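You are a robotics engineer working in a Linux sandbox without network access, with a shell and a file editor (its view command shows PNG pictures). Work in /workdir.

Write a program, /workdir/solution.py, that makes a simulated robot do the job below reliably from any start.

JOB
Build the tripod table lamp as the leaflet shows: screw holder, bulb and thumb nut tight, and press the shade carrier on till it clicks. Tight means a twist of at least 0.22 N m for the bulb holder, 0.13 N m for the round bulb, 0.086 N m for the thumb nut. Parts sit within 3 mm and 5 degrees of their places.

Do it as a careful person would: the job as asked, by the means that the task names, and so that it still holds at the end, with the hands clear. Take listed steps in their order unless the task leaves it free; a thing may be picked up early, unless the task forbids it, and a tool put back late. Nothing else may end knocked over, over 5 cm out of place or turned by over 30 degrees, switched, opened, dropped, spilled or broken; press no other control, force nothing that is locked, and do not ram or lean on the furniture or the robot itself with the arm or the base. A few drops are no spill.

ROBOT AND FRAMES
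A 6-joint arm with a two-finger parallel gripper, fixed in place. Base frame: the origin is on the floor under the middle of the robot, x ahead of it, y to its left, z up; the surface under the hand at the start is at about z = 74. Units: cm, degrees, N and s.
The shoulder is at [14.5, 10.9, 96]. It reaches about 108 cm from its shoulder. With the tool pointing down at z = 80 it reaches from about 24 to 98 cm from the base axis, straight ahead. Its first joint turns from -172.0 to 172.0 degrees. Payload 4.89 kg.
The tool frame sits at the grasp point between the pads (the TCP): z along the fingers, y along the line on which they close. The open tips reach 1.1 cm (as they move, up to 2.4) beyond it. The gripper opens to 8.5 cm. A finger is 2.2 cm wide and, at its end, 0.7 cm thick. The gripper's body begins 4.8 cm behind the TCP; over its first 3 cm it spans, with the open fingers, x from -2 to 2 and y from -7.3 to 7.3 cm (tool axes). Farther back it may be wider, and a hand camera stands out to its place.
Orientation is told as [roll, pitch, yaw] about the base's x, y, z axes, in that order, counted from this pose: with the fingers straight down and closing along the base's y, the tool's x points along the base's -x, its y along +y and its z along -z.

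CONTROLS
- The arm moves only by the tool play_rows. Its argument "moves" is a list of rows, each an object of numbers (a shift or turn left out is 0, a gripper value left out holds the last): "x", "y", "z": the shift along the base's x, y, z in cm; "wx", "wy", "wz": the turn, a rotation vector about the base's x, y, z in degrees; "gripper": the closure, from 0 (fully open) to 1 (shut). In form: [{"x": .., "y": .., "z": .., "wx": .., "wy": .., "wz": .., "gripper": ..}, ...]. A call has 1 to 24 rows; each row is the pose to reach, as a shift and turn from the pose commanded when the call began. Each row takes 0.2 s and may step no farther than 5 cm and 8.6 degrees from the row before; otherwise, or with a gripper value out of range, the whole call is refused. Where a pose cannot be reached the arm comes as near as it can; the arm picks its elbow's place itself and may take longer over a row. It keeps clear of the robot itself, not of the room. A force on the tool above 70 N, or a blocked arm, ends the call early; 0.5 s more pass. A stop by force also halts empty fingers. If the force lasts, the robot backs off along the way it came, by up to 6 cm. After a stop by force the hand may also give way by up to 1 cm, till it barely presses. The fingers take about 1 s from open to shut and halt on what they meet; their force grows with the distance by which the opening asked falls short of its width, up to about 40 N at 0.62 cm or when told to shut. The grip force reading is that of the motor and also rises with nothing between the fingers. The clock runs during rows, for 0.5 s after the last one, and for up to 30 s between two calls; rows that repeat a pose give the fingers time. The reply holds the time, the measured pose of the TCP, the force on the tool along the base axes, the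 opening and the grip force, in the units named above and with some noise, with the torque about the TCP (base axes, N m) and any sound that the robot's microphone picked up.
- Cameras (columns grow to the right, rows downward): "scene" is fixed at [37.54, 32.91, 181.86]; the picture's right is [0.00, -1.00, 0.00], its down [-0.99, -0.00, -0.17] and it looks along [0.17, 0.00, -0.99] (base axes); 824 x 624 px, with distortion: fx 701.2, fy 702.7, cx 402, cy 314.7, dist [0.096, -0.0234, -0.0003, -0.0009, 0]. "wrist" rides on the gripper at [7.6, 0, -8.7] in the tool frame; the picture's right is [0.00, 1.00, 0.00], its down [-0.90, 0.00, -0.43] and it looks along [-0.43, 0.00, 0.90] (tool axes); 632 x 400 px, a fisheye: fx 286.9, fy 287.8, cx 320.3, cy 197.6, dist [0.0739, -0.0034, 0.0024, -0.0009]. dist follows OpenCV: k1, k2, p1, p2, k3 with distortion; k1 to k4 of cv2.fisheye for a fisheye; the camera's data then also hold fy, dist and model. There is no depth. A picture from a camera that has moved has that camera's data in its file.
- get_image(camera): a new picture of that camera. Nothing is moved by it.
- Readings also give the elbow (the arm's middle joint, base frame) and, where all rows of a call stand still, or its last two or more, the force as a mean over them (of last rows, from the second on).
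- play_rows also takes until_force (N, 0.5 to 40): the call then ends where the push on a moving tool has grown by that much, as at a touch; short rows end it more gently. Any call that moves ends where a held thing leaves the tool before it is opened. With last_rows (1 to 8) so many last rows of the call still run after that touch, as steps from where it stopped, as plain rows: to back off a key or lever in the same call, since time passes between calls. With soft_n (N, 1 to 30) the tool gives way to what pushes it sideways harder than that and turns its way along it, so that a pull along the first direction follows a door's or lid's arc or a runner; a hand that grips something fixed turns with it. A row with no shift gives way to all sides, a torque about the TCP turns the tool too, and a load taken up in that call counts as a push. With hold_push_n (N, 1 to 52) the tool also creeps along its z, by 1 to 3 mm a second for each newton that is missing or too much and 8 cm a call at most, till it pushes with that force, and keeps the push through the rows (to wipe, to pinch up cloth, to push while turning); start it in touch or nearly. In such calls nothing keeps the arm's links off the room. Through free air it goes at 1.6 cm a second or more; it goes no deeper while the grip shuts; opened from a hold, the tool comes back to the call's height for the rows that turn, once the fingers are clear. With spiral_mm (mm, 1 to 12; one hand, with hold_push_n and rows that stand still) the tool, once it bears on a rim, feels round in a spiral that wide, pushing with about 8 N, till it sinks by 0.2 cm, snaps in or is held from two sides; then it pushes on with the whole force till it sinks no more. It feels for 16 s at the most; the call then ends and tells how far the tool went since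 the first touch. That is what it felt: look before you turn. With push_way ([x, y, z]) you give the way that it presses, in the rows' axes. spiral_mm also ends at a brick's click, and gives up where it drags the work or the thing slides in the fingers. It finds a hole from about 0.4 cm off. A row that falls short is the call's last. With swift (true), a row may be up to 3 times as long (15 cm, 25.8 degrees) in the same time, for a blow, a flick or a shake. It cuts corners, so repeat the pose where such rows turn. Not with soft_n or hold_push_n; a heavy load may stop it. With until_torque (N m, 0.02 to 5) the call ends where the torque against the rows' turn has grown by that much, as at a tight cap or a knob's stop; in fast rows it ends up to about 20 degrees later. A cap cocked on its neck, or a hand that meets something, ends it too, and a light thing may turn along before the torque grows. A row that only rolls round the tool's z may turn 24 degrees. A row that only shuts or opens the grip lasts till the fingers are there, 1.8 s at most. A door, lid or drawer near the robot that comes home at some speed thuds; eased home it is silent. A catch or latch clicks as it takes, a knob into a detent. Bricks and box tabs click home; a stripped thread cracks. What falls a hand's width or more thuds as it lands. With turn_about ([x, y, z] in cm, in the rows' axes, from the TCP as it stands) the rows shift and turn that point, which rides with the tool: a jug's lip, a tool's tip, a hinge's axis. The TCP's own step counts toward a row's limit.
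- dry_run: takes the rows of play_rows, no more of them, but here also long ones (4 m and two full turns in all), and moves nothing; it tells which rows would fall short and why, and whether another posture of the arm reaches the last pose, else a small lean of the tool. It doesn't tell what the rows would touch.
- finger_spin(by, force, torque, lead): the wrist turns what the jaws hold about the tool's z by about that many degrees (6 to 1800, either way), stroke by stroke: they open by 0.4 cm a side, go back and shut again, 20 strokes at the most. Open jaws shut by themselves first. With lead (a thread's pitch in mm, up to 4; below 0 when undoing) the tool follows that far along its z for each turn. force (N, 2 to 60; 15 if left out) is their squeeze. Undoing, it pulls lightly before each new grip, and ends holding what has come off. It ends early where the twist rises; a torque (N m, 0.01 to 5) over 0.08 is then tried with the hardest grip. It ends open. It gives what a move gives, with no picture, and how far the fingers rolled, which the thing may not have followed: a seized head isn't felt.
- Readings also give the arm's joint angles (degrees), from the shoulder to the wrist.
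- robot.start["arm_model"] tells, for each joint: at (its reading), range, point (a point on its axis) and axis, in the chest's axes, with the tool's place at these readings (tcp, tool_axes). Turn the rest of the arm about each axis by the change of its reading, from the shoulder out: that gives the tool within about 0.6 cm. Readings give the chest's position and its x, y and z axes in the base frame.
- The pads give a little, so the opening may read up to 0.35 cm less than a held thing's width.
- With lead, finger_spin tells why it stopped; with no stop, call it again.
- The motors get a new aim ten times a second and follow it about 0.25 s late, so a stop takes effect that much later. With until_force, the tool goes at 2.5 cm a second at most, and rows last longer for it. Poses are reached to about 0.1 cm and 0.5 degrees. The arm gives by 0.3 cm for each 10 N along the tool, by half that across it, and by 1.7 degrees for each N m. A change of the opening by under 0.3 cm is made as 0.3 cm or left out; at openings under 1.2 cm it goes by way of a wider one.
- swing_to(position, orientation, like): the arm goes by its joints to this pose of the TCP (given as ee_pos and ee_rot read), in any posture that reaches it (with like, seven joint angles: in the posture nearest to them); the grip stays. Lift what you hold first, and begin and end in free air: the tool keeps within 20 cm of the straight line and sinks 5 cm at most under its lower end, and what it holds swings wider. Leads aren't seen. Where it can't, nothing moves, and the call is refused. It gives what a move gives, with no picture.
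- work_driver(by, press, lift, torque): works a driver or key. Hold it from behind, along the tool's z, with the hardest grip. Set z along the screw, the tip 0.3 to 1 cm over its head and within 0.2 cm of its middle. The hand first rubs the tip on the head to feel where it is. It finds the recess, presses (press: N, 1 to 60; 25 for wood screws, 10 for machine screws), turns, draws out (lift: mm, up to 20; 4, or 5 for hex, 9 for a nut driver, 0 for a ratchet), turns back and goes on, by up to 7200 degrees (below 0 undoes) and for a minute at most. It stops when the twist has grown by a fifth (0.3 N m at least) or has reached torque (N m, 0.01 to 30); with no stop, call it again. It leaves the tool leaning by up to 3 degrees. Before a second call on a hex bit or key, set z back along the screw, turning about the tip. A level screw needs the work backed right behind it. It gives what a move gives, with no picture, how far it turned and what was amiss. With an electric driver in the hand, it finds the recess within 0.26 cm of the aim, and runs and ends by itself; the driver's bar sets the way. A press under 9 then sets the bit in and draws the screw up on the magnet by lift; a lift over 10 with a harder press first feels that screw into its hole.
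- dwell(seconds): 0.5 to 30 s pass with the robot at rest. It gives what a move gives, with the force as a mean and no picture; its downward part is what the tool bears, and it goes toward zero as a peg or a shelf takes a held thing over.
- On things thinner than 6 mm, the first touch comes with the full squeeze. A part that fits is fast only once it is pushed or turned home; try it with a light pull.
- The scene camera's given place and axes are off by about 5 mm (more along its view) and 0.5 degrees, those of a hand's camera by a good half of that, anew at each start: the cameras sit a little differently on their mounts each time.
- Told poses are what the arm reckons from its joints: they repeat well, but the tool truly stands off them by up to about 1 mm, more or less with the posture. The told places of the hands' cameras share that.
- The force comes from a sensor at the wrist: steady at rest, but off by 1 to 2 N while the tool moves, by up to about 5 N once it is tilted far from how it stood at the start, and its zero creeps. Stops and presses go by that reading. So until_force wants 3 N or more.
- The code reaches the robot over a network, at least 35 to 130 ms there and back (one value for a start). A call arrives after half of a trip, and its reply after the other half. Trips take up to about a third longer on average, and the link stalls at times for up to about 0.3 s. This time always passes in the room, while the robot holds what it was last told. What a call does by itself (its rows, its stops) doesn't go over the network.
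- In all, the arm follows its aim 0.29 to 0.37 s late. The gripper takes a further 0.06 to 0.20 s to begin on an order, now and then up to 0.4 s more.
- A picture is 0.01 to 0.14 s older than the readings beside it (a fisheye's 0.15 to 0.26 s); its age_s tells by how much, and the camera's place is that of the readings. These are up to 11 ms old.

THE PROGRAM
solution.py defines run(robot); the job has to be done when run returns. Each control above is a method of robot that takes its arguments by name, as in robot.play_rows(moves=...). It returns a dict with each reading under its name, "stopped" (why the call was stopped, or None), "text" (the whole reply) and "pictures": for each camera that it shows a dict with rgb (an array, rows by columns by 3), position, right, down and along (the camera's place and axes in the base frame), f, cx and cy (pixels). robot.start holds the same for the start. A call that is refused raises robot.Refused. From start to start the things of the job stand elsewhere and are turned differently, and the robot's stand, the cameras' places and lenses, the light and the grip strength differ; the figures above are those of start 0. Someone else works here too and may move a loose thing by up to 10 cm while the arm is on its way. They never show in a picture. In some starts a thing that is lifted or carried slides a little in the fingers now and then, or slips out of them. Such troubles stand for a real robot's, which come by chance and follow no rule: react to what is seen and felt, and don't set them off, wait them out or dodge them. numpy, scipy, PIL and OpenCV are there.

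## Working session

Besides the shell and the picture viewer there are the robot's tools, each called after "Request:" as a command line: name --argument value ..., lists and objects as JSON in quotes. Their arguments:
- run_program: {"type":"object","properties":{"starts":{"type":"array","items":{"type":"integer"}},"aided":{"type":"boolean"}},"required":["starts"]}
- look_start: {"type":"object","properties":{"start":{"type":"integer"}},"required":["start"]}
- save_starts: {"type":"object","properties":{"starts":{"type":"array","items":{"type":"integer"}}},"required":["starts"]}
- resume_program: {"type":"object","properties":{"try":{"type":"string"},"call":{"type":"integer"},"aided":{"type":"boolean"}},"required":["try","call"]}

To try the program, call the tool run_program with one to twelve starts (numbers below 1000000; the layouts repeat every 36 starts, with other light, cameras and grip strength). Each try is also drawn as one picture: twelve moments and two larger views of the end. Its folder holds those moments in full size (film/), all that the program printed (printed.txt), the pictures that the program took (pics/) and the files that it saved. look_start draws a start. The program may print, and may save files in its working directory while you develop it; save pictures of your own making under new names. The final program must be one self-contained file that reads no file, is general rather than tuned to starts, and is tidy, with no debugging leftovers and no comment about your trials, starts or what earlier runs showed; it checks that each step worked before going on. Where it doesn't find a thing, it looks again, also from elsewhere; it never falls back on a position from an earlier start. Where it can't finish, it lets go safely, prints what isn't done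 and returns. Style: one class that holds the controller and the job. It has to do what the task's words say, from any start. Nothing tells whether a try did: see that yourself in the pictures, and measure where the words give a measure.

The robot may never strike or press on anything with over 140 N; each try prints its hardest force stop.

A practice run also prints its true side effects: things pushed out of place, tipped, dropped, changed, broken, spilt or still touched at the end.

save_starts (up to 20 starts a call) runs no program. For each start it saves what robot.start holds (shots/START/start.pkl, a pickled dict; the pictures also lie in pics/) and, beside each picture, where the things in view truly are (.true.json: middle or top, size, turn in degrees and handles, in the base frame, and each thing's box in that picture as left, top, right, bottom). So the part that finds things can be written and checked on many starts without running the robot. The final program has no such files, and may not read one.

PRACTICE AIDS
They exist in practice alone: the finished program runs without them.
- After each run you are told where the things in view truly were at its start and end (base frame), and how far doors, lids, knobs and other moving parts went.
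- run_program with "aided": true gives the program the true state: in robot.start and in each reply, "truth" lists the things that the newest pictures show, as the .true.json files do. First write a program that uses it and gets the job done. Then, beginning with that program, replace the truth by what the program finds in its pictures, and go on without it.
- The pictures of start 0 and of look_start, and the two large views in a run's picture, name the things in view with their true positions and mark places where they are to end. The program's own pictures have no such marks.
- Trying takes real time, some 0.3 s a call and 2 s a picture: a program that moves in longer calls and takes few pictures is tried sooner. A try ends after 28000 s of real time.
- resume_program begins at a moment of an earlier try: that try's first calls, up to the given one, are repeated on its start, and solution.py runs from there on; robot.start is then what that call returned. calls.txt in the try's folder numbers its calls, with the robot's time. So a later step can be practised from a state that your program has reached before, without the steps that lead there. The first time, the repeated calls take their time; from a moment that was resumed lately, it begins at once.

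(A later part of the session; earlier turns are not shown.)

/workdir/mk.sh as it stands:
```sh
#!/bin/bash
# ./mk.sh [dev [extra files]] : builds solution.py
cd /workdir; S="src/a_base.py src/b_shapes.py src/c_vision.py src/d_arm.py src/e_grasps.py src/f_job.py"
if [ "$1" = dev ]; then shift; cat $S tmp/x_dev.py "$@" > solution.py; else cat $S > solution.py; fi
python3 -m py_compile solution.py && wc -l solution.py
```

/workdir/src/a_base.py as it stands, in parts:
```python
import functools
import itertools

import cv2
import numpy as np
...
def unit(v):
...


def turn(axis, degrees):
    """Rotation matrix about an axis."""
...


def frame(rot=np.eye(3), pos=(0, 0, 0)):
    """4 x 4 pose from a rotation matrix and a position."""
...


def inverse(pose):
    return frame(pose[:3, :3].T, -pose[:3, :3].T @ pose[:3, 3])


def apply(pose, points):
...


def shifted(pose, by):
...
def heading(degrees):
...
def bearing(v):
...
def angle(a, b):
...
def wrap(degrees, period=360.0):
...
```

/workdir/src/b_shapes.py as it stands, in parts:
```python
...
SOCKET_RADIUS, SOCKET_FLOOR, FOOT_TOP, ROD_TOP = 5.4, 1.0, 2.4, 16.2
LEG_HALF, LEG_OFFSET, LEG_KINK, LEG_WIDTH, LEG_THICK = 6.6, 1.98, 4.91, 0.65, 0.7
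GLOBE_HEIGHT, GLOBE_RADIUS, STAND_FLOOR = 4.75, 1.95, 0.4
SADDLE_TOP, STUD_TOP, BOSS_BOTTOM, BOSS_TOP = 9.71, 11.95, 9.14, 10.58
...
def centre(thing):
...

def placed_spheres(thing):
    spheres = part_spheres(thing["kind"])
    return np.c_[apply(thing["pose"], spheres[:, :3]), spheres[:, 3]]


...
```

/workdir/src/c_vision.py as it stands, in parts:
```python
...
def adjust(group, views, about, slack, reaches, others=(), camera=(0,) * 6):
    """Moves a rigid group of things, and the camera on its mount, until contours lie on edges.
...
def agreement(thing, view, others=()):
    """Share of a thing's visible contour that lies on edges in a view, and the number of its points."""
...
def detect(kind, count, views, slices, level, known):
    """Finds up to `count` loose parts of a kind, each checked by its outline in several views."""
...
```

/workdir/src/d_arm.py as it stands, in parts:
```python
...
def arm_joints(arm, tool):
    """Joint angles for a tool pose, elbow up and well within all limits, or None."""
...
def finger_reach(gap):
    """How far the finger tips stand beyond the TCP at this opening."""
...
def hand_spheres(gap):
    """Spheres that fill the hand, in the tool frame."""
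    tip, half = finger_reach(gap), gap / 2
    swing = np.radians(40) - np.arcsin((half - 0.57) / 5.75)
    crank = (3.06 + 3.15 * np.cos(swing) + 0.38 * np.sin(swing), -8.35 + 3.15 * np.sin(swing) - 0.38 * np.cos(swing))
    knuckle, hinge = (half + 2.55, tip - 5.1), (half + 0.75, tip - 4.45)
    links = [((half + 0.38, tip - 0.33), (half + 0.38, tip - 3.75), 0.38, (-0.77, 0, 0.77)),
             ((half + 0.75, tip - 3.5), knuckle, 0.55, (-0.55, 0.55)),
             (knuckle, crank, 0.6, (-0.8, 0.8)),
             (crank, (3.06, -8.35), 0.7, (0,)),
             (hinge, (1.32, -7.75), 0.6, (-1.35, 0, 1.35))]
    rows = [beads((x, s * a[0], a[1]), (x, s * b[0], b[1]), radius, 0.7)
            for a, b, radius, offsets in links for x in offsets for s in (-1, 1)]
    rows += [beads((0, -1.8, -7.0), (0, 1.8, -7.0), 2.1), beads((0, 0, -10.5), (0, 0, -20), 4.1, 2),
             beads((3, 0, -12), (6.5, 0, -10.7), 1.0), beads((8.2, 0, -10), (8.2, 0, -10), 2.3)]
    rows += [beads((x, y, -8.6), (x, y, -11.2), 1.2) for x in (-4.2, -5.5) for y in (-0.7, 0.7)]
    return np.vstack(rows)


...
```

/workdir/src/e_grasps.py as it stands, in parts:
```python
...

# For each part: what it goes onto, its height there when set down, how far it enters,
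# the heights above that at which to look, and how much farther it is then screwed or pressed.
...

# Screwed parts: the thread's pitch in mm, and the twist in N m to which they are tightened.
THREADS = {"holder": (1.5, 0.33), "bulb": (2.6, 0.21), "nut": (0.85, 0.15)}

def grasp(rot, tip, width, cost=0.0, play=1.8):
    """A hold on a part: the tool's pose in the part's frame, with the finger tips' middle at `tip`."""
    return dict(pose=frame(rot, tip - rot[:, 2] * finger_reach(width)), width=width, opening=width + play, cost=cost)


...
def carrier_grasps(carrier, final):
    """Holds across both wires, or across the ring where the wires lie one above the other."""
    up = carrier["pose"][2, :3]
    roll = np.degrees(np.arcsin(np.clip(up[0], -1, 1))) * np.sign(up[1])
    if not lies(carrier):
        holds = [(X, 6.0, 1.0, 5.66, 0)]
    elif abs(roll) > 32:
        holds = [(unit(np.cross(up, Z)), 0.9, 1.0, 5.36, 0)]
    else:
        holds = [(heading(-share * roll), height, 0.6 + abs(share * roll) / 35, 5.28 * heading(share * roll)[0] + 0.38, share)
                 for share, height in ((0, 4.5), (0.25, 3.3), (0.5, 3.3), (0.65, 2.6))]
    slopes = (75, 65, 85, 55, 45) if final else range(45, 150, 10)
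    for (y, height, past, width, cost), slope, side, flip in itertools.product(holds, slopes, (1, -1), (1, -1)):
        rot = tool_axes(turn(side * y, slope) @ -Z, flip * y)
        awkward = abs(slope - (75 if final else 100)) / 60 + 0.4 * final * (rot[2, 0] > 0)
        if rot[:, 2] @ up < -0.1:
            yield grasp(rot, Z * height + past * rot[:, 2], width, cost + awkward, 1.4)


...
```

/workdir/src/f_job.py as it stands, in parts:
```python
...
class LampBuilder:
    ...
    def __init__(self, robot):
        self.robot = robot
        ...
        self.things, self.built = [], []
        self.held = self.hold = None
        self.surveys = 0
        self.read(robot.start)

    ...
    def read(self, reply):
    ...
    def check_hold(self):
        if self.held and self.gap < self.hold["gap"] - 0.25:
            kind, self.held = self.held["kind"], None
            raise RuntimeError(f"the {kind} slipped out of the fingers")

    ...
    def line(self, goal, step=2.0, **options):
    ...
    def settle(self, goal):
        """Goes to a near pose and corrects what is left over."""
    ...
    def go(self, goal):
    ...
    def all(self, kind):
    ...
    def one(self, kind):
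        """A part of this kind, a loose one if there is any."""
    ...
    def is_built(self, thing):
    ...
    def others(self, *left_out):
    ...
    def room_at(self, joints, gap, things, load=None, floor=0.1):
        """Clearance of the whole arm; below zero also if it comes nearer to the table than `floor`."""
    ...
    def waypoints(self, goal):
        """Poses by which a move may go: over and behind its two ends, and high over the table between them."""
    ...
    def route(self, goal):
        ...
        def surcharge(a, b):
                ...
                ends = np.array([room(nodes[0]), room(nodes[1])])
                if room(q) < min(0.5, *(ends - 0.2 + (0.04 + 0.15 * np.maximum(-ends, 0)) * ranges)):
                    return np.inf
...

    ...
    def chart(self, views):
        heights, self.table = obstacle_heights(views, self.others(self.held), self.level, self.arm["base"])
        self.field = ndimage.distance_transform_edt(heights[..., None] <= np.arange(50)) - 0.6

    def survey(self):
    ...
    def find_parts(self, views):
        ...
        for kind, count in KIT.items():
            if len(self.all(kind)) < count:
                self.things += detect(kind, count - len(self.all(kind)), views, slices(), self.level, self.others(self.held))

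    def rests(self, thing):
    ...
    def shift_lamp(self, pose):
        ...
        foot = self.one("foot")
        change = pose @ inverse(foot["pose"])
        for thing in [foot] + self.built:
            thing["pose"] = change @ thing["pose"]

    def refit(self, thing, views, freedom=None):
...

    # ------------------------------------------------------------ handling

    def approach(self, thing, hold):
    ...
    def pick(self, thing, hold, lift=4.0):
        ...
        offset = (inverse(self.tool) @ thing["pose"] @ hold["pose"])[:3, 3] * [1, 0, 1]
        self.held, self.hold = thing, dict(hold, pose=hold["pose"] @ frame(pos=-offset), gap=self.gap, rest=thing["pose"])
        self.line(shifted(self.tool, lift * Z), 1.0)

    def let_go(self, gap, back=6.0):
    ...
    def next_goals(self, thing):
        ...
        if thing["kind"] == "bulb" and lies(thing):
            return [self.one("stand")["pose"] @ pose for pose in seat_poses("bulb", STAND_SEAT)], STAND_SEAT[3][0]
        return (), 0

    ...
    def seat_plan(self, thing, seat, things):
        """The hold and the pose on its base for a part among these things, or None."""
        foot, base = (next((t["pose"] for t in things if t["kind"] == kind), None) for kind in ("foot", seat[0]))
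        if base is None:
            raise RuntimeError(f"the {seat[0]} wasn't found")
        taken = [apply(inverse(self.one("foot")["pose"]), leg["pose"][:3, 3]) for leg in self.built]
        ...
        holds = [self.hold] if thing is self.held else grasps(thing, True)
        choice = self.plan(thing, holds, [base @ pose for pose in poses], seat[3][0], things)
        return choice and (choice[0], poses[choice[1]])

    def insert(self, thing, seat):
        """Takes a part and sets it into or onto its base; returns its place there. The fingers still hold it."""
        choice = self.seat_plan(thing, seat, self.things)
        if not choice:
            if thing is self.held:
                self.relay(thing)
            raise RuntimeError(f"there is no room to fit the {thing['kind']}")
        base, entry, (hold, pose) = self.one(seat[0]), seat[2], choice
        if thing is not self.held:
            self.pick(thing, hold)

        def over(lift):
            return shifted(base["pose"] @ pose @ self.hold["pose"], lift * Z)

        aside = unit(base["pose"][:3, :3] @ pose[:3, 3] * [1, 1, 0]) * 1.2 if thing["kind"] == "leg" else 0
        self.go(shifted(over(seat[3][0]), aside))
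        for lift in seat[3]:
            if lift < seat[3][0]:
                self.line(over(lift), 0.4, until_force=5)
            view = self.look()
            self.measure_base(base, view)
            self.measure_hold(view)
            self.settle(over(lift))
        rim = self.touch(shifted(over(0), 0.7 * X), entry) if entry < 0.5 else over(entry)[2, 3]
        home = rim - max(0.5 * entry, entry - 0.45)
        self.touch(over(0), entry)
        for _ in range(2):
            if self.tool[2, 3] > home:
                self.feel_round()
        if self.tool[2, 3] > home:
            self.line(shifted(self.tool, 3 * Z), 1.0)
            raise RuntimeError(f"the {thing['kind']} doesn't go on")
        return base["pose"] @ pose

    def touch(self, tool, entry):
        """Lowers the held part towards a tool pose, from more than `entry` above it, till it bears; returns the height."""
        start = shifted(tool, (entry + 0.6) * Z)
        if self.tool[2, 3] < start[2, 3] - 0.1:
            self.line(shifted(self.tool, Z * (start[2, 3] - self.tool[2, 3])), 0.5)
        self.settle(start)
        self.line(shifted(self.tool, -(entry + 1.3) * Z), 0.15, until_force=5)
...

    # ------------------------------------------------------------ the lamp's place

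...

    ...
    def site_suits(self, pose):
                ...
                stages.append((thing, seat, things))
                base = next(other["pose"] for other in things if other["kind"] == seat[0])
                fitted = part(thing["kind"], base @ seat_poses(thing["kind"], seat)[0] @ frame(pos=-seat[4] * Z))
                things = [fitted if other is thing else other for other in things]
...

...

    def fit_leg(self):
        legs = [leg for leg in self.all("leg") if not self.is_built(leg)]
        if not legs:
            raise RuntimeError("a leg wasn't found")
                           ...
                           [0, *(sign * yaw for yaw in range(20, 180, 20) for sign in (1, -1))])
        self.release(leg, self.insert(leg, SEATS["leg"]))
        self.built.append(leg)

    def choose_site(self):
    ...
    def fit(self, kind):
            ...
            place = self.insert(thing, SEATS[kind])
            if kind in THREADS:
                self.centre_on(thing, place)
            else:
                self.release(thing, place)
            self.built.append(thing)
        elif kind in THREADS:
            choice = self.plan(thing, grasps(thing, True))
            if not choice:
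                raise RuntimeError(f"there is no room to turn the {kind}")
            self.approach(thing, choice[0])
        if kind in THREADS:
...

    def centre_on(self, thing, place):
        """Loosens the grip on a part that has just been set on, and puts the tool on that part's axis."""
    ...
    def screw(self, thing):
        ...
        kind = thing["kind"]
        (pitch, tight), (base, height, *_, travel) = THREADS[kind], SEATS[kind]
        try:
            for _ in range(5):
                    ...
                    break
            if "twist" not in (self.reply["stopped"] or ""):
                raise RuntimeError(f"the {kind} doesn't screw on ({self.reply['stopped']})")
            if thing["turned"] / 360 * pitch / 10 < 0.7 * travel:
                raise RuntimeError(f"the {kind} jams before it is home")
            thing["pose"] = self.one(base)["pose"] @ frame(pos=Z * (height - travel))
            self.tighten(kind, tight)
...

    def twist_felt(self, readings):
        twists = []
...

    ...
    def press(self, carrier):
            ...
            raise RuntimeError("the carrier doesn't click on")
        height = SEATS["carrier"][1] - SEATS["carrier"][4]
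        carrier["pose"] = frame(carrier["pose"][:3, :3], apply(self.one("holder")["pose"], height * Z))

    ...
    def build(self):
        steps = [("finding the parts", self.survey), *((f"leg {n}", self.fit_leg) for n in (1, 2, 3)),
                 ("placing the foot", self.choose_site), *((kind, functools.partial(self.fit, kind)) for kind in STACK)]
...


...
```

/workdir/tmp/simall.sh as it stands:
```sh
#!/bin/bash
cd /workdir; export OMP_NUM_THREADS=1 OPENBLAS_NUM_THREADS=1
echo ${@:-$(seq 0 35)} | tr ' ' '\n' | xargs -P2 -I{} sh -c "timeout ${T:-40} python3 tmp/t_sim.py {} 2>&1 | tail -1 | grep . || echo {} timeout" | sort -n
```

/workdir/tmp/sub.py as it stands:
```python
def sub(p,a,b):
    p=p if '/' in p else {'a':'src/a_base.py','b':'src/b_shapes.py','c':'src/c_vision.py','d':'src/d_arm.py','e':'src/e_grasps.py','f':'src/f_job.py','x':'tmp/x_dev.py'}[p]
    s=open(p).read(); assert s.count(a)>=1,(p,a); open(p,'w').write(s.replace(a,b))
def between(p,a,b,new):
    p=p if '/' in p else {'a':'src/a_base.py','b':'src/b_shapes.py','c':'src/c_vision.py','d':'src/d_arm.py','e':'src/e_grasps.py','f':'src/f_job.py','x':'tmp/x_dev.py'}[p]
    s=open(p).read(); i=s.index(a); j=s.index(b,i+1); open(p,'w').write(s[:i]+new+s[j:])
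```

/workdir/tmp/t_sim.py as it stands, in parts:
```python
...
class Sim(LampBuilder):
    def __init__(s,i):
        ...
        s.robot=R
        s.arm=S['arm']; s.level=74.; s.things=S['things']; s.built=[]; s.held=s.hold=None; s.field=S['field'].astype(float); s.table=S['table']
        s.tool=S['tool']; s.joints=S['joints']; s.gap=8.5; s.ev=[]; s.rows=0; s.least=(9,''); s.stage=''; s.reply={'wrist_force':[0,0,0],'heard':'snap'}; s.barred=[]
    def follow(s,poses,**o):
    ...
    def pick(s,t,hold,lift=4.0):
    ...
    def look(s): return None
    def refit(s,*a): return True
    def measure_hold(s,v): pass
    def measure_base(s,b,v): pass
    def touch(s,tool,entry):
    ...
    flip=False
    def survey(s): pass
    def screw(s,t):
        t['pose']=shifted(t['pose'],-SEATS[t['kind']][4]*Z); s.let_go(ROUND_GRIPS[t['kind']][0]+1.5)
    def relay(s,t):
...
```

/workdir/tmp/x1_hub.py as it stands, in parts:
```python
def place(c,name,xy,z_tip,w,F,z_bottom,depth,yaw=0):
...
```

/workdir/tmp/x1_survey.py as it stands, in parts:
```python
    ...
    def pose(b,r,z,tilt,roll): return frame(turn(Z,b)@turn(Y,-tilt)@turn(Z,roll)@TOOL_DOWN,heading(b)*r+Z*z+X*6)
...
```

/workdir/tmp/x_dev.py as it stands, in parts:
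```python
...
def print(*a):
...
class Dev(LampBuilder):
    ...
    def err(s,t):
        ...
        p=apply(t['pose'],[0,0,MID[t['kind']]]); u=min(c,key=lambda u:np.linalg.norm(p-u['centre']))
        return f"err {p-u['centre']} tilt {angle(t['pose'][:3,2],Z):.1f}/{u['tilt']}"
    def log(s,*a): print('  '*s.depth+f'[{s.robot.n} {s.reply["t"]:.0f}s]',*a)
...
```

```bash
cd /workdir && export OMP_NUM_THREADS=1 OPENBLAS_NUM_THREADS=1; python3 - <<'E'
exec(open('tmp/sub.py').read())
sub('f','''        change = pose @ inverse(foot["pose"])
        for thing in [foot] + self.built:
            thing["pose"] = change @ thing["pose"]
''','''        for thing in self.built:
            thing["pose"] = pose @ inverse(foot["pose"]) @ thing["pose"]
        foot["pose"] = pose
''')
sub('a','''def inverse(pose):
    return frame(pose[:3, :3].T, -pose[:3, :3].T @ pose[:3, 3])
''','''def inverse(pose):
    return np.linalg.inv(pose)
''')
E
T=90 tmp/simall.sh
```

```text
0 OK 8s 995 rows foot 0/-80; relay nut 5; foot 5/0
1 OK 8s 1062 rows foot 0/-120; relay nut 16; foot 28/0
2 OK 7s 829 rows foot 0/-60; foot 0/-100
3 OK 11s 935 rows relay leg 0; foot 0/-100; foot 21/0
4 OK 6s 804 rows foot 0/-80
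5 OK 9s 996 rows foot 0/120; foot 6/0
6 OK 9s 860 rows foot 9/0
7 OK 8s 1070 rows foot 0/-120; relay carrier 0; foot 28/0
8 OK 7s 925 rows foot 0/40; foot 0/-80
9 OK 8s 1042 rows foot 0/20; foot 0/-60; foot 28/0
10 OK 10s 961 rows foot 0/-20; foot 0/100; foot 2/0
11 OK 8s 977 rows foot 0/-80; relay bulb 13; foot 7/0
12 OK 9s 1027 rows foot 0/-40; foot 0/-120; foot 4/0
13 OK 11s 854 rows foot 7/0
14 OK 8s 903 rows foot 4/0; foot 0/-120; foot 3/0
15 OK 9s 1038 rows foot 0/-20; relay holder 7; foot 4/0
16 OK 9s 963 rows foot 0/-40; foot 0/120; relay carrier 0; foot 3/0
17 OK 9s 913 rows foot 0/-80; foot 2/0
18 OK 7s 906 rows foot 0/60; foot 0/-120
19 OK 7s 915 rows foot 0/-20; foot 0/-60
20 OK 9s 1034 rows foot 0/-20; foot 0/-20; foot 28/0^
21 OK 7s 810 rows foot 0/-120
22 OK 10s 1001 rows foot 0/-100; relay holder 17; relay nut 22; foot 24/0
23 FAIL 7 9s 950 rows foot 1/-100; relay bulb 0; foot 4/0; ** no free way for the arm
24 OK 8s 1063 rows foot 0/40; foot 0/120; relay bulb 26; foot 17/0
25 OK 11s 1082 rows foot 0/60; foot 2/20; relay shade 30; relay nut 15; foot 10/0
26 OK 11s 876 rows foot 0/20; foot 0/-60; foot 21/0
27 OK 8s 993 rows foot 0/20; foot 0/-60; foot 3/0
28 OK 6s 877 rows foot 0/-40
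29 OK 9s 921 rows foot 0/-20; foot 0/120; foot 2/0
30 OK 7s 1004 rows foot 0/20; relay leg 0; relay nut 9
31 OK 9s 917 rows foot 0/-100; foot 14/0
32 OK 6s 935 rows foot 0/20; foot 1/-60
33 OK 11s 1183 rows foot 0/-40; foot 0/120; relay carrier 26; foot 39/0^
34 OK 11s 900 rows foot 0/60; foot 0/140; foot 3/0
35 OK 9s 811 rows foot 0/60; foot 3/0
```

```bash
cd /workdir && export OMP_NUM_THREADS=1 OPENBLAS_NUM_THREADS=1; P=1 V=1 timeout 100 python3 tmp/t_sim.py 23 2>&1 | tail -22
```

```text
  File "src/f_job.py", line 633, in fit
    place = self.insert(thing, SEATS[kind])
  File "src/f_job.py", line 484, in insert
    self.go(shifted(over(seat[3][0]), aside))
    ~~~~~~~^^^^^^^^^^^^^^^^^^^^^^^^^^^^^^^^^^
  File "src/f_job.py", line 76, in go
    raise RuntimeError("no free way for the arm")
RuntimeError: no free way for the arm
  pick leg [73.3 48.6 74.7] tilt 40 room 0.43 [ 18.4  55.1  84.4 168.5  61.1 139. ]
  pick leg [68.  53.7 74.7] tilt 34 room 1.19 [ 25.6  53.6  83.6 164.   68.2 143.7]
  pick foot [46.5 68.4 82.1] tilt 0 room 0.35 [ 49.7  45.9  59.3 105.2  90.  -58.5]
  pick leg [62.5 58.5 74.7] tilt 30 room 3.00 [ 32.3  53.1  82.4 160.9  73.4 149. ]
  pick bulb [83.2 54.2 75.5] tilt 12 room 3.00 [  23.8   78.3   18.7  104.    80.3 -143.6]
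  pick bulb [83.2 54.2 75.5] tilt 18 room 1.50 [ 22.2  69.5  39.2 119.1  75.2 125.6]
  pick foot [46.  68.  82.1] tilt 0 room 0.35 [ 49.7  45.   60.9 106.   90.    1.6]
  pick hub [52.7 37.6 75. ] tilt 0 room 3.00 [ 25.9  34.3 107.  141.3  90.    5.9]
  pick holder [41.  43.9 75.8] tilt 0 room 3.00 [ 37.7  29.6 113.5 143.1  90.   -2.3]
  pick bulb [64.  36.5 77.8] tilt 0 room 1.91 [ 20.9  38.9  90.1 128.9  90.   52.7]
  pick carrier [29.8 56.3 75.8] tilt 27 room 3.00 [ 48.   34.8 120.8 177.   72.3 128.4]
  pick shade [29.2 93.6 79.3] tilt 16 room 2.42 [ 67.   69.6  26.  111.   85.7 -15.3]
Not done: shade, nut.
23 FAIL 7 9s 950 rows foot 1/-100; relay bulb 0; foot 4/0; ** no free way for the arm
```

View /workdir/tmp/m.png

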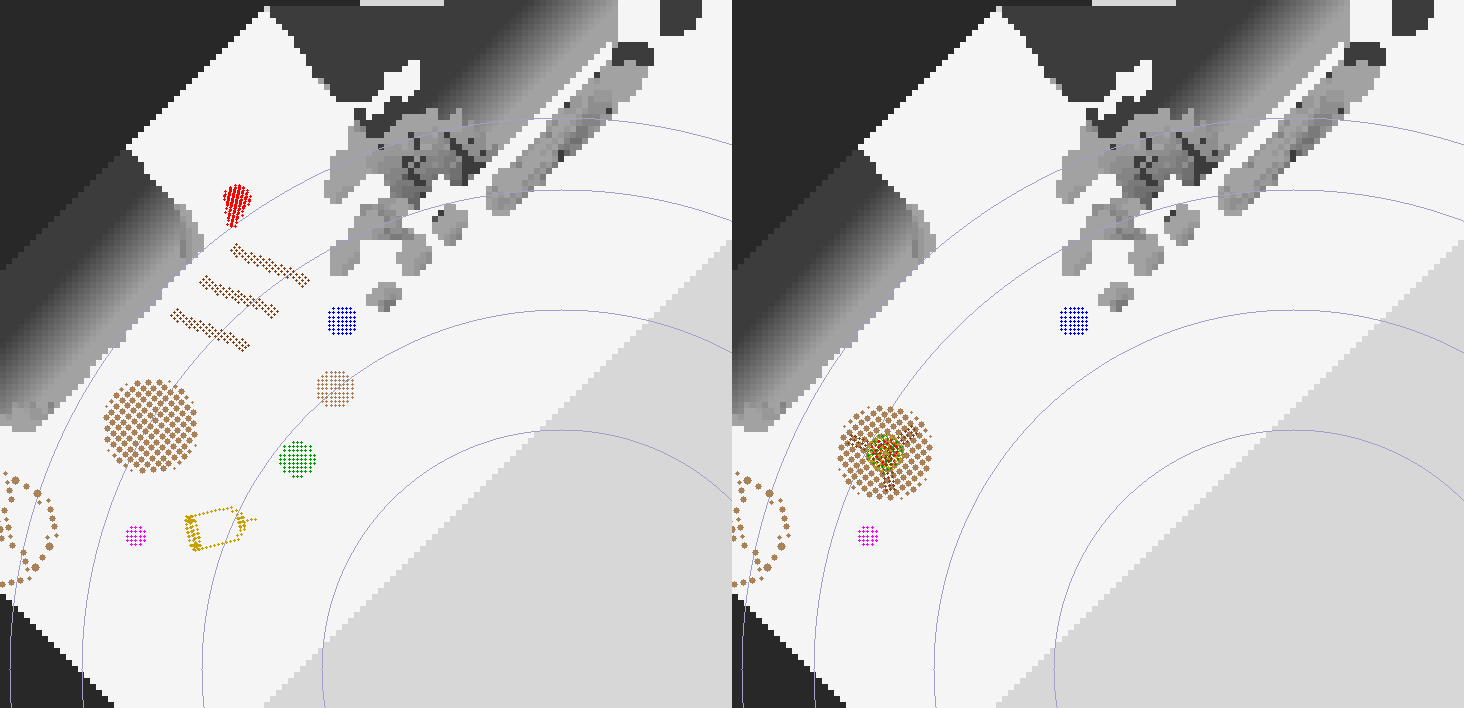

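```bash
cd /workdir && export OMP_NUM_THREADS=1 OPENBLAS_NUM_THREADS=1; cat > tmp/dbg1.py <<'E'
import sys; sys.argv=['x']
exec(open('tmp/t_sim.py').read().split("if __name__")[0])
s=Sim(23)
og=Sim.route
def route(s,goal):
    r=og(s,goal)
    if r is None:
        th,load=s.others(s.held),s.load()
        print('start',s.tool[:3,3],s.joints,s.room_at(s.joints,s.gap,th,load,-.4),'goal',goal[:3,3],arm_joints(s.arm,goal),s.room_at(arm_joints(s.arm,goal),s.gap,th,load,-.4))
        for w in s.waypoints(goal):
            q=arm_joints(s.arm,w)
            if q is not None: print(w[:3,3],'%.1f'%s.room_at(q,s.gap,th,load,-.4),end=' | ')
    return r
Sim.route=route
s.build()
E
python3 tmp/dbg1.py | cut -c1-1500
```

```text
start [29.1 93.3 90.4] [ 67.   68.9  21.5 105.8  85.7 -15.3] -1.57509765625 goal [ 42.1  67.7 115.4] [ 47.4  31.6  50.9  90.5  76.1 -59.8] 3.0
[28.9 91.4 97.2] -1.6 | [29.1 93.3 90.4] -1.6 | [27.  84.5 90.4] 1.8 | [24.8 75.8 90.4] 2.2 | [19.4 95.7 90.4] -3.6 | [38.8 90.9 90.4] -1.6 | [27.  84.5 95.5] 1.8 | [24.8 75.8 95.5] 3.0 | [ 27.   84.5 102. ] 1.8 | [ 24.8  75.8 102. ] 3.0 | [ 27.   84.5 109. ] 1.8 | [ 24.8  75.8 109. ] 3.0 | [ 27.   84.5 116. ] 1.8 | [ 24.8  75.8 116. ] 3.0 | [ 42.7  65.9 122.1] 3.0 | [ 42.1  67.7 120.4] 3.0 | [ 42.1  67.7 116. ] 3.0 | [ 37.9  59.8 116. ] 2.1 | [ 33.6  51.8 116. ] 3.0 | [ 45.4  73.9 116. ] 2.5 | [ 33.3  72.4 116. ] 2.4 | [ 50.9  63.  116. ] 2.4 | [ 15.6  38.8 108. ] -inf | [ 15.6  38.8 119. ] -inf | [ 18.5  50.5 108. ] 3.0 | [ 18.5  50.5 119. ] 3.0 | [ 21.9  64.1 108. ] 3.0 | [ 21.9  64.1 119. ] 3.0 | [ 20.3  37.3 108. ] -inf | [ 20.3  37.3 119. ] -inf | [ 24.6  48.5 108. ] 3.0 | [ 24.6  48.5 119. ] 3.0 | [ 29.6  61.6 108. ] 3.0 | [ 29.6  61.6 119. ] 3.0 | [ 24.8  35.3 108. ] -inf | [ 24.8  35.3 119. ] -inf | [ 30.5  45.9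 108. ] 3.0 | [ 30.5  45.9 119. ] 3.0 | [ 37.   58.2 108. ] 0.6 | [ 37.   58.2 119. ] 3.0 | Not done: shade, nut.
```

```bash
cd /workdir && export OMP_NUM_THREADS=1 OPENBLAS_NUM_THREADS=1; python3 - <<'E'
exec(open('tmp/sub.py').read())
sub('f','''        self.field = ndimage.distance_transform_edt(heights[..., None] <= np.arange(50)) - 0.6
''','''        self.field = distance_field(heights)
''')
sub('f','''(0.04 + 0.15 * np.maximum(-ends, 0))''','''(0.04 + np.clip(-0.15 * ends, 0, 0.25))''')
s=open('src/c_vision.py').read().rstrip('\n')+'''


def distance_field(heights):
    """Signed distance from the obstacles, in cells of 1 cm above the table."""
    free = heights[..., None] <= np.arange(50)
    return np.where(free, ndimage.distance_transform_edt(free), 1 - ndimage.distance_transform_edt(~free)) - 0.6


'''
open('src/c_vision.py','w').write(s)
sub('tmp/t_sim.py',"s.field=S['field'].astype(float)","s.field=distance_field(S['heights'])")
E
tail -12 src/c_vision.py; head -3 src/d_arm.py; T=90 tmp/simall.sh 23 11 19 0 1 25 | cut -c1-150
```

```text
            heights[through] = np.minimum(heights[through], height)
    lean_back(heights, base)
    heights[~hull(outline | (ranges < 38))] = np.inf
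    return heights, outline & ~blocked


def distance_field(heights):
    """Signed distance from the obstacles, in cells of 1 cm above the table."""
    free = heights[..., None] <= np.arange(50)
    return np.where(free, ndimage.distance_transform_edt(free), 1 - ndimage.distance_transform_edt(~free)) - 0.6


# ---------------------------------------------------------------- arm and clearance

BODY_CORNER, SELF_MARGIN = (14.0, -6.5), 3.0
0 OK 8s 995 rows foot 0/-80; relay nut 5; foot 5/0
1 OK 8s 1062 rows foot 0/-120; relay nut 16; foot 28/0
11 OK 7s 977 rows foot 0/-80; relay bulb 13; foot 7/0
19 OK 7s 915 rows foot 0/-20; foot 0/-60
23 OK 8s 1070 rows foot 1/-100; relay bulb 0; foot 4/0
25 OK 11s 1082 rows foot 0/60; foot 2/20; relay shade 30; relay nut 15; foot 10/0
```

```bash
cd /workdir && tmp/lg.sh 036 10 | grep -n -A14 "fit carrier" | head -40; tmp/lg.sh 036 10 | sed -n 2,42p
```

```text
136:[520 1124s] fit carrier
137- [520 1124s] insert carrier
138- [520 1124s] pick carrier [41. 45. 77.] cost .00 q [31. 29. 138. 191. 79. 149.]
139: [525 1138s] refit carrier [76] OK .87 moved [1.07 -.66 .02 12.54 22.11 -1.69] err [-.07 -.06 .09] tilt 101.1/101
140- [532 1150s] held gap 5.47 F [-1.3, -.8, .3]
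141- [537 1163s] refit foot [77] OK .74 moved [-.15 -.23 .06 . -. -8.79] err [-.3 -.29 .13] tilt .0/0
142- [537 1163s] hold carrier 77 .41 -> .79 (326) in tool [.04 .07 .18 -.56 .05 -.92] err [-.19 -.24 -.01] tilt .9/1
143- [541 1170s] refit foot [78] OK .74 moved [.02 .01 -.07 . -. -4.63] err [-.28 -.28 .06] tilt .0/0
144- [541 1170s] hold carrier 78 .71 -> .82 (307) in tool [. -.07 .05 -.72 -.27 -.28] err [-.19 -.18 -.] tilt .2/0
145-Trouble: the carrier slipped out of the fingers.
146-[548 1179s] survey
147-Trouble: a move ended short (stopped in row 10: the held thing left the tool; the commanded pose is now the measured one).
148-[549 1183s] survey
149-  [592 1262s] refit foot ['90', '91', '92', '79', '89'] NO 0
150:[592 1262s] fit carrier
151-Trouble: the carrier wasnt found.
152-[592 1262s] survey
153:[631 1345s] fit carrier
154-Trouble: the carrier wasnt found.
155-[631 1345s] survey
156:[673 1438s] fit carrier
157-Trouble: the carrier wasnt found.
158-[673 1438s] withdraw
159-Not done: carrier, shade, nut.
160-real 679 s cpu 71 s mem 335 MB
161-
[63 113s] fit_leg
 [63 113s] insert leg
 [63 113s] pick leg [67. 48. 75.] cost .30 q [33. 67. 39. 81. 107. -32.]
 [68 138s] refit leg [21] OK .92 moved [-.02 -.01 . -. . .24] err [-.09 .03 .03] tilt 90.0/90
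 [73 147s] held gap 1.2 F [.9, 1.3, -1.7]
 [76 154s] refit foot [22] OK .91 moved [-.09 .02 -.02 . . .01] err [-.17 -.01 .04] tilt .0/0
 [76 154s] hold leg 22 .22 -> .86 (77) in tool [-.02 .12 -.01 -.1 .9 .05] err [-.13 .14 .01] tilt 179.0/0
 [82 162s] touch h 1.43 of 1.30 F [-1.8, .5, 4.4]
 [83] play_rows {stopped: stopped in row 3: it sank and bears again, or is held from two sides; the commanded pose is now the measured one, the tool went since the first 
 [84 171s] spiral [.03 .03 .18 .56 -.42 -.63] F [-2.1, .1, 2.7]
 [88 176s] refit leg [23] OK .89 moved [-.01 -.03 .01 -.21 -.52 1.45] err [-.19 -.02 .05] tilt 179.4/0
[88 176s] fit_leg
 [88 176s] carry_foot 1.3
 [88 176s] pick foot [18. 70. 74.] cost .00 q [70. 34. 79. 114. 90. -4.]
 [92 184s] refit foot [24] OK .73 moved [.05 -.04 .01 . . -.22] err [-.12 -.05 .04] tilt .0/0
 [99 195s] held gap .91 F [-.5, .3, -13.1]
 [106 205s] refit foot [25] OK .74 moved [-.06 .04 . . -. 5.25] err [-.08 -.09 .04] tilt .0/0
 [106 205s] insert leg
 [106 205s] pick leg [54. 63. 75.] cost .30 q [49. 65. 43. 89. 113. -48.]
 [109 211s] refit leg [26] OK .92 moved [-.24 .12 . . . .56] err [-.12 .12 .03] tilt 90.0/90
 [114 219s] held gap 1.2 F [.6, 1.1, -1.1]
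 [118 230s] refit foot [27] OK .77 moved [.07 -.08 . -. . -.37] err [-.01 -.18 .04] tilt .0/0
 [118 230s] hold leg 27 .37 -> .89 (75) in tool [.06 .11 .14 .03 1.54 -.03] err [.02 -.12 .12] tilt 178.5/4
 [125 240s] touch h 1.43 of 1.30 F [-1.4, 3.0, .1]
 [126] play_rows {the tool went since the first touch: [.83, .48, -.07]} gap 1.2
 [127 258s] spiral [1.07 .28 1.38 -.33 -.22 -.89] F [-2.1, 4.0, 2.8]
 [128] play_rows {the tool went since the first touch: [-.02, .04, -.01]} gap 1.2
 [129 276s] spiral [1.04 .34 1.37 -.5 -.37 -.87] F [-1.8, 2.5, 2.8]
Trouble: the leg doesnt go on.
[130 278s] survey
[169 352s] fit_leg
 [169 352s] insert leg
 [169 352s] relay leg
 [169 352s] set_down
 [172 360s] hold leg 41 .95 -> .98 (83) in tool [-.07 . .14 -.06 2.77 .06] err [-.09 .04 .3] tilt 87.7/96
 [178 369s] refit leg [42] OK .90 moved [.01 .08 . -. . .28] err [-.12 .01 .03] tilt 90.0/90
Trouble: there is no room to fit the leg.
[178 369s] survey
[221 452s] fit_leg
 [221 452s] insert leg
 [221 452s] pick leg [54. 63. 75.] cost .30 q [49. 65. 43. 89. 113. -48.]
```

```bash
cd /workdir && export OMP_NUM_THREADS=1 OPENBLAS_NUM_THREADS=1; python3 - <<'E'
exec(open('tmp/sub.py').read())
sub('a','import itertools\n','import itertools\nfrom types import SimpleNamespace\n')
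between('e','# For each part: what it goes onto','# Screwed parts','''
def seat_on(base, height, entry, looks, beside=0.0, travel=0.0):
    """How a part goes onto its base: its height there when set down, how far it enters, the heights above
    that at which to look, how far beside the hole to feel for the rim, and its way when screwed or pressed."""
    return SimpleNamespace(base=base, height=height, entry=entry, looks=looks, beside=beside, travel=travel)


SEATS = {"leg": seat_on("foot", SOCKET_FLOOR + LEG_HALF, 1.4, (3.0,), 1.2),
         "hub": seat_on("foot", 13.0, 2.0, (5.0,)),
         "holder": seat_on("hub", 2.4, 0.8, (3.0,), 0.9, 0.4),
         "bulb": seat_on("holder", 2.85, 0.7, (2.8,), 1.25, 0.8),
         "carrier": seat_on("holder", 1.3, 2.05, (9.0, 3.2), travel=0.9),
         "shade": seat_on("carrier", SADDLE_TOP - BOSS_BOTTOM, 2.0, (13.0, 4.0)),
         "nut": seat_on("shade", BOSS_TOP + 0.53, 0.27, (2.4,), 0.7, 0.53)}
STAND_SEAT = seat_on("stand", STAND_FLOOR, 1.6, (3.5,), 1.35)
SEAT_YAWS = {"carrier": range(30, 360, 60), "shade": range(60, 360, 120)}

# Steps along and across the hand camera's line of sight by which a part feels for its hole, nearest first.
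PROBES = sorted(((i, j) for i in range(-4, 5) for j in range(-2, 3) if np.hypot(i, 1.6 * j) < 4.1),
                key=lambda step: np.hypot(step[0], 1.6 * step[1]))

''')
sub('e','seat[1]','seat.height')
sub('e','''        holds = [(heading(-share * roll), height, 0.6 + abs(share * roll) / 35, 5.28 * heading(share * roll)[0] + 0.38, share)
                 for share, height in ((0, 4.5), (0.25, 3.3), (0.5, 3.3), (0.65, 2.6))]
''','''        holds = [(heading(-share * roll), height, past + abs(share * roll) / 35, 5.28 * heading(share * roll)[0] + 0.38,
                  share + 1.1 - past)
                 for share, height in ((0, 4.5), (0, 3.5), (0.25, 3.3), (0.5, 3.3), (0.65, 2.6)) for past in (1.1, 0.85, 0.6)]
''')
sub('b','''def placed_spheres(thing):''','''def tip(thing):
    """The middle of an upright part's lower end."""
    end = np.sign(thing["pose"][2, 2]) * np.array([LEG_OFFSET, 0, -LEG_HALF])
    return apply(thing["pose"], end * (thing["kind"] == "leg"))


def placed_spheres(thing):''')
sub('e','def grasp(rot, tip, width','def grasp(rot, tips, width')
sub('e','middle at `tip`','middle at `tips`')
sub('e','frame(rot, tip - rot','frame(rot, tips - rot')
sub('d','''    tip, half = finger_reach(gap), gap / 2''','''    end, half = finger_reach(gap), gap / 2''')
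sub('d','tip - ','end - ')
sub('f','''        if self.held and self.gap < self.hold["gap"] - 0.25:
''','''        if self.held and (self.gap < self.hold["empty"] or "left the tool" in (self.reply["stopped"] or "")):
''')
sub('f','''        self.held, self.hold = thing, dict(hold, pose=hold["pose"] @ frame(pos=-offset), gap=self.gap, rest=thing["pose"])
''','''        empty = self.gap - 0.25 if thing["kind"] == "bulb" else self.gap / 2
        self.held, self.hold = thing, dict(hold, pose=hold["pose"] @ frame(pos=-offset), empty=empty, rest=thing["pose"])
''')
sub('f','STAND_SEAT[3][0]','STAND_SEAT.looks[0]')
between('f','    def insert(self, thing, seat):','    def measure_base(','''    def insert(self, thing, seat):
        """Takes a part and sets it into or onto its base; returns its place there. The fingers still hold it."""
        choice = self.seat_plan(thing, seat, self.things)
        if not choice:
            if thing is self.held:
                self.relay(thing)
            raise RuntimeError(f"there is no room to fit the {thing['kind']}")
        base, (hold, pose) = self.one(seat.base), choice
        if thing is not self.held:
            self.pick(thing, hold)

        def over(lift, shift=0):
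            return shifted(base["pose"] @ pose @ self.hold["pose"], lift * Z + shift)

        def height():
            return self.tool[2, 3] - over(0)[2, 3]

        leg = thing["kind"] == "leg"
        across = unit((base["pose"][:3, :3] @ pose[:3, 3] if leg else over(0)[:3, 1]) * [1, 1, 0])
        self.go(over(seat.looks[0], seat.beside * across))
        for lift in seat.looks:
            self.line(over(lift, seat.beside * across), 0.25, until_force=5)
            self.measure_hold(self.measure_base(base))
            self.settle(over(lift, seat.beside * across))
        if seat.beside:
            self.sink(height() - seat.entry + 1.2)
            rim = self.tool[2, 3]
            self.line(shifted(self.tool, 0.5 * Z))
            view = self.measure_base(base)
            self.measure_tip(view, over(seat.entry)[2, 3] - rim)
        for along, aside in PROBES:
            self.settle(over(height(), (0.08 if leg else 0.11) * (along * np.cross(across, Z) + aside * across)))
            self.sink(height() + 0.7)
            if 0.15 < height() < seat.entry - 0.15:
                self.sink(height() + 0.7, 9)
            if height() < min(0.45, seat.entry / 2):
                return base["pose"] @ pose
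            self.line(shifted(self.tool, (max(seat.entry - height(), 0) + 0.3) * Z), 0.3)
        self.line(shifted(self.tool, (seat.looks[0] - height()) * Z), 0.5)
        raise RuntimeError(f"the {thing['kind']} doesn't go on")

    def sink(self, depth, force=4):
        """Lowers the hand slowly till what it holds bears."""
        self.line(shifted(self.tool, -depth * Z), 0.08, until_force=force)

''')
between('f','    def measure_base(','    # ------------------------------------------------------------ the lamp','''    def measure_base(self, base):
        """Takes a picture, which it returns, and measures in it where the part is that takes the next one."""
        view, root = self.look(), base if base["kind"] == "stand" else self.one("foot")
        steady = (root["pose"], (0.3, 0.3, 0.08, 0, 0, 1)) if base is not root else None
        if not self.refit(root, [view], steady):
            raise RuntimeError(f"the {base['kind']} isn't where it was")
        if base["kind"] == "carrier":
            self.refit(base, [view], (base["pose"], (0.03, 0.03, 0, 0.6, 0.6, 3)))
        if base["kind"] == "shade":
            self.refit(base, [view], (base["pose"] @ frame(pos=Z * BOSS_TOP), (0.15, 0.15, 0, 0.7, 0.7, 3)))
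        return view

    def release(self, thing, place):
        """Opens the fingers, backs off and checks that the part has stayed in its place."""
        self.let_go(self.hold["width"] + (0.8 if thing["kind"] == "leg" else 1.5))
        thing["pose"] = place
        seen = self.refit(thing, [self.look()], (frame(pos=centre(thing)), (0.15, 0.15, 0.05, 1, 1, 2)))
        thing["pose"] = place
        if not seen:
            self.doubted = thing
            raise RuntimeError(f"the {thing['kind']} doesn't show in its place")

''')
sub('f','''    # ------------------------------------------------------------ handling
''','''    def measure_tip(self, view, rise):
        """Measures the hold once more, now that a touch has shown the part's lower end to be higher by `rise`."""
        thing = self.held
        sight = tip(thing) - view["pose"][:3, 3]
        beyond = rise - np.clip(rise, -0.06, 0.06)
        thing["pose"] = shifted(thing["pose"], sight * [1, 1, 0] * beyond / sight[2] + rise * Z)
        lean = 1.0 if thing["kind"] in ("leg", "bulb") else 0.15
        adjust([thing], [view], frame(turn(Z, bearing(self.tool[:3, 1]) - 90), tip(thing)),
               (0.08, 0.06, 0.02, lean / 2, 3 * lean, lean), (0.25, 0.15, 0.12), self.others(thing))
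        self.hold["pose"] = inverse(thing["pose"]) @ self.tool

    # ------------------------------------------------------------ handling
''')
sub('f','self.held = self.hold = None\n','self.held = self.hold = self.doubted = None\n')
sub('f','''            if len(self.all(kind)) < count:
                self.things += detect(kind, count - len(self.all(kind)), views, slices(), self.level, self.others(self.held))
''','''            missing = count - sum(thing is not self.doubted for thing in self.all(kind))
            if missing:
                self.things += detect(kind, missing, views, slices(), self.level, self.others(self.held))
            if len(self.all(kind)) > count:
                self.things = self.others(self.doubted)
                self.built = [thing for thing in self.built if thing is not self.doubted]
        self.doubted = None
''')
sub('f','for kind in ("foot", seat[0]))','for kind in ("foot", seat.base))')
sub('f','{seat[0]}','{seat.base}')
sub('f','seat[3][0], things)','seat.looks[0], things)')
sub('f','other["kind"] == seat[0]','other["kind"] == seat.base')
sub('f','-seat[4] * Z','-seat.travel * Z')
sub('f','''    def fit_leg(self):
        legs = [leg for leg in self.all("leg") if not self.is_built(leg)]
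''','''    def fit_leg(self, number):
        if len(self.built) >= number:
            return
        legs = [leg for leg in self.all("leg") if not self.is_built(leg)]
''')
sub('f','''        self.release(leg, self.insert(leg, SEATS["leg"]))
        self.built.append(leg)
''','''        place = self.insert(leg, SEATS["leg"])
        self.built.append(leg)
        self.release(leg, place)
''')
sub('f','''            if kind in THREADS:
                self.centre_on(thing, place)
            else:
                self.release(thing, place)
            self.built.append(thing)
''','''            self.built.append(thing)
            if kind in THREADS:
                self.centre_on(thing, place)
            else:
                self.release(thing, place)
''')
sub('f','''        (pitch, tight), (base, height, *_, travel) = THREADS[kind], SEATS[kind]
''','''        (pitch, tight), seat = THREADS[kind], SEATS[kind]
''')
sub('f','''            if "twist" not in (self.reply["stopped"] or ""):
''','''            if "twist" not in (self.reply["stopped"] or ""):
                self.doubted = thing
''')
sub('f','0.7 * travel','0.7 * seat.travel')
sub('f','self.one(base)["pose"] @ frame(pos=Z * (height - travel))','self.one(seat.base)["pose"] @ frame(pos=Z * (seat.height - seat.travel))')
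sub('f','SEATS["carrier"][1] - SEATS["carrier"][4]','SEATS["carrier"].height - SEATS["carrier"].travel')
sub('f','(f"leg {n}", self.fit_leg)','(f"leg {n}", functools.partial(self.fit_leg, n))')
# dev + mock
between('x','    bias=0','    def twist_felt','''    def sink(s,depth,force=4):
        a=s.tool; super().sink(depth,force); s.log('sink %.2f of %.2f'%(a[2,3]-s.tool[2,3],depth),'z %.2f'%tip(s.held)[2],'F',s.reply['wrist_force'])
    def measure_tip(s,view,rise):
        old=tip(s.held); a=agreement(s.held,view,s.others(s.held)); super().measure_tip(view,rise)
        s.log('tip rise %.2f'%rise,view['name'],'%.2f -> %.2f (%d)'%(a[0],*agreement(s.held,view,s.others(s.held))),'moved',tip(s.held)-old,s.err(s.held))
''')
sub('x','''tilt {angle(t['pose'][:3,2],Z):.1f}/{u['tilt']}"''','''tilt {angle(t['pose'][:3,2],Z):.1f}/{u['tilt']}"+(" yaw %.1f"%wrap(bearing(t['pose'][:3,0])-u['yaw']+90,120) if t['kind']=='foot' else '')''')
between('tmp/t_sim.py','    def measure_base','    def survey','''    def measure_base(s,b): pass
    def measure_tip(s,v,r): pass
    def sink(s,d,f=4): s.line(shifted(s.tool,-Z*(d-(.7 if s.flip else 1.2)))) ; s.flip=True
    def insert(s,t,seat): s.flip=not seat.beside; return super().insert(t,seat)
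''')
sub('tmp/t_sim.py',"SEATS[t['kind']][4]","SEATS[t['kind']].travel")
sub('tmp/t_sim.py',"s.reply={","s.doubted=None; s.reply={")
E
grep -n "seat\[" src/*.py; grep -n '\btip\b' src/*.py | cut -c1-120; python3 - <<'E'
import pickle
s=pickle.load(open('/workdir/runs/036_start10/shots.pkl','rb'))
print([t for t in s[22]['truth'] if t['name']=='lamp foot'])
E
T=90 tmp/simall.sh | cut -c1-120; ./mk.sh dev
```

```text
src/b_shapes.py:154:def tip(thing):
src/f_job.py:373:        sight = tip(thing) - view["pose"][:3, 3]
src/f_job.py:377:        adjust([thing], [view], frame(turn(Z, bearing(self.tool[:3, 1]) - 90), tip(thing)),
[{'name': 'lamp foot', 'centre': [17.7, 70.2, 82.1], 'size': [15.0, 15.0, 16.2], 'yaw': -156.0, 'tilt': 0, 'foot_top_z': [74.0, 90.2]}]
0 OK 8s 1062 rows foot 0/-80; relay nut 5; foot 5/0
1 OK 8s 1122 rows foot 0/-120; relay nut 16; foot 28/0
2 OK 7s 887 rows foot 0/-60; foot 0/-100
3 OK 12s 1006 rows relay leg 0; foot 0/-100; foot 21/0
4 OK 5s 864 rows foot 0/-80
5 OK 9s 1053 rows foot 0/120; foot 6/0
6 OK 8s 922 rows foot 9/0
7 OK 9s 1123 rows foot 0/-120; relay carrier 0; foot 28/0
8 OK 7s 991 rows foot 0/40; foot 0/-80
9 OK 8s 1095 rows foot 0/20; foot 0/-60; foot 28/0
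10 OK 10s 1034 rows foot 0/-20; foot 0/100; foot 2/0
11 OK 8s 1034 rows foot 0/-80; relay bulb 13; foot 7/0
12 OK 9s 1089 rows foot 0/-40; foot 0/-120; foot 4/0
13 OK 11s 920 rows foot 7/0
14 OK 8s 958 rows foot 4/0; foot 0/-120; foot 3/0
15 OK 9s 1098 rows foot 0/-20; relay holder 7; foot 4/0
16 OK 8s 972 rows foot 0/-40; foot 0/120; foot 3/0
17 OK 9s 974 rows foot 0/-80; foot 2/0
18 OK 7s 968 rows foot 0/60; foot 0/-120
19 OK 8s 971 rows foot 0/-20; foot 0/-60
20 OK 10s 1093 rows foot 0/-20; foot 0/-20; foot 28/0^
21 OK 8s 862 rows foot 0/-120
22 OK 10s 1067 rows foot 0/-100; relay holder 17; relay nut 22; foot 24/0
23 OK 9s 1140 rows foot 1/-100; relay bulb 0; foot 4/0
24 OK 9s 1126 rows foot 0/40; foot 0/120; relay bulb 26; foot 17/0
25 OK 12s 1139 rows foot 0/60; foot 2/20; relay shade 30; relay nut 15; foot 10/0
26 OK 12s 934 rows foot 0/20; foot 0/-60; foot 21/0
27 OK 8s 1056 rows foot 0/20; foot 0/-60; foot 3/0
28 OK 7s 926 rows foot 0/-40
29 OK 10s 983 rows foot 0/-20; foot 0/120; foot 2/0
30 OK 7s 1063 rows foot 0/20; relay leg 0; relay nut 9
31 OK 9s 968 rows foot 0/-100; foot 14/0
32 OK 6s 996 rows foot 0/20; foot 1/-60
33 OK 12s 1252 rows foot 0/-40; foot 0/120; relay carrier 26; foot 39/0^
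34 OK 11s 954 rows foot 0/60; foot 0/140; foot 3/0
35 OK 10s 872 rows foot 0/60; foot 3/0
1867 solution.py
```

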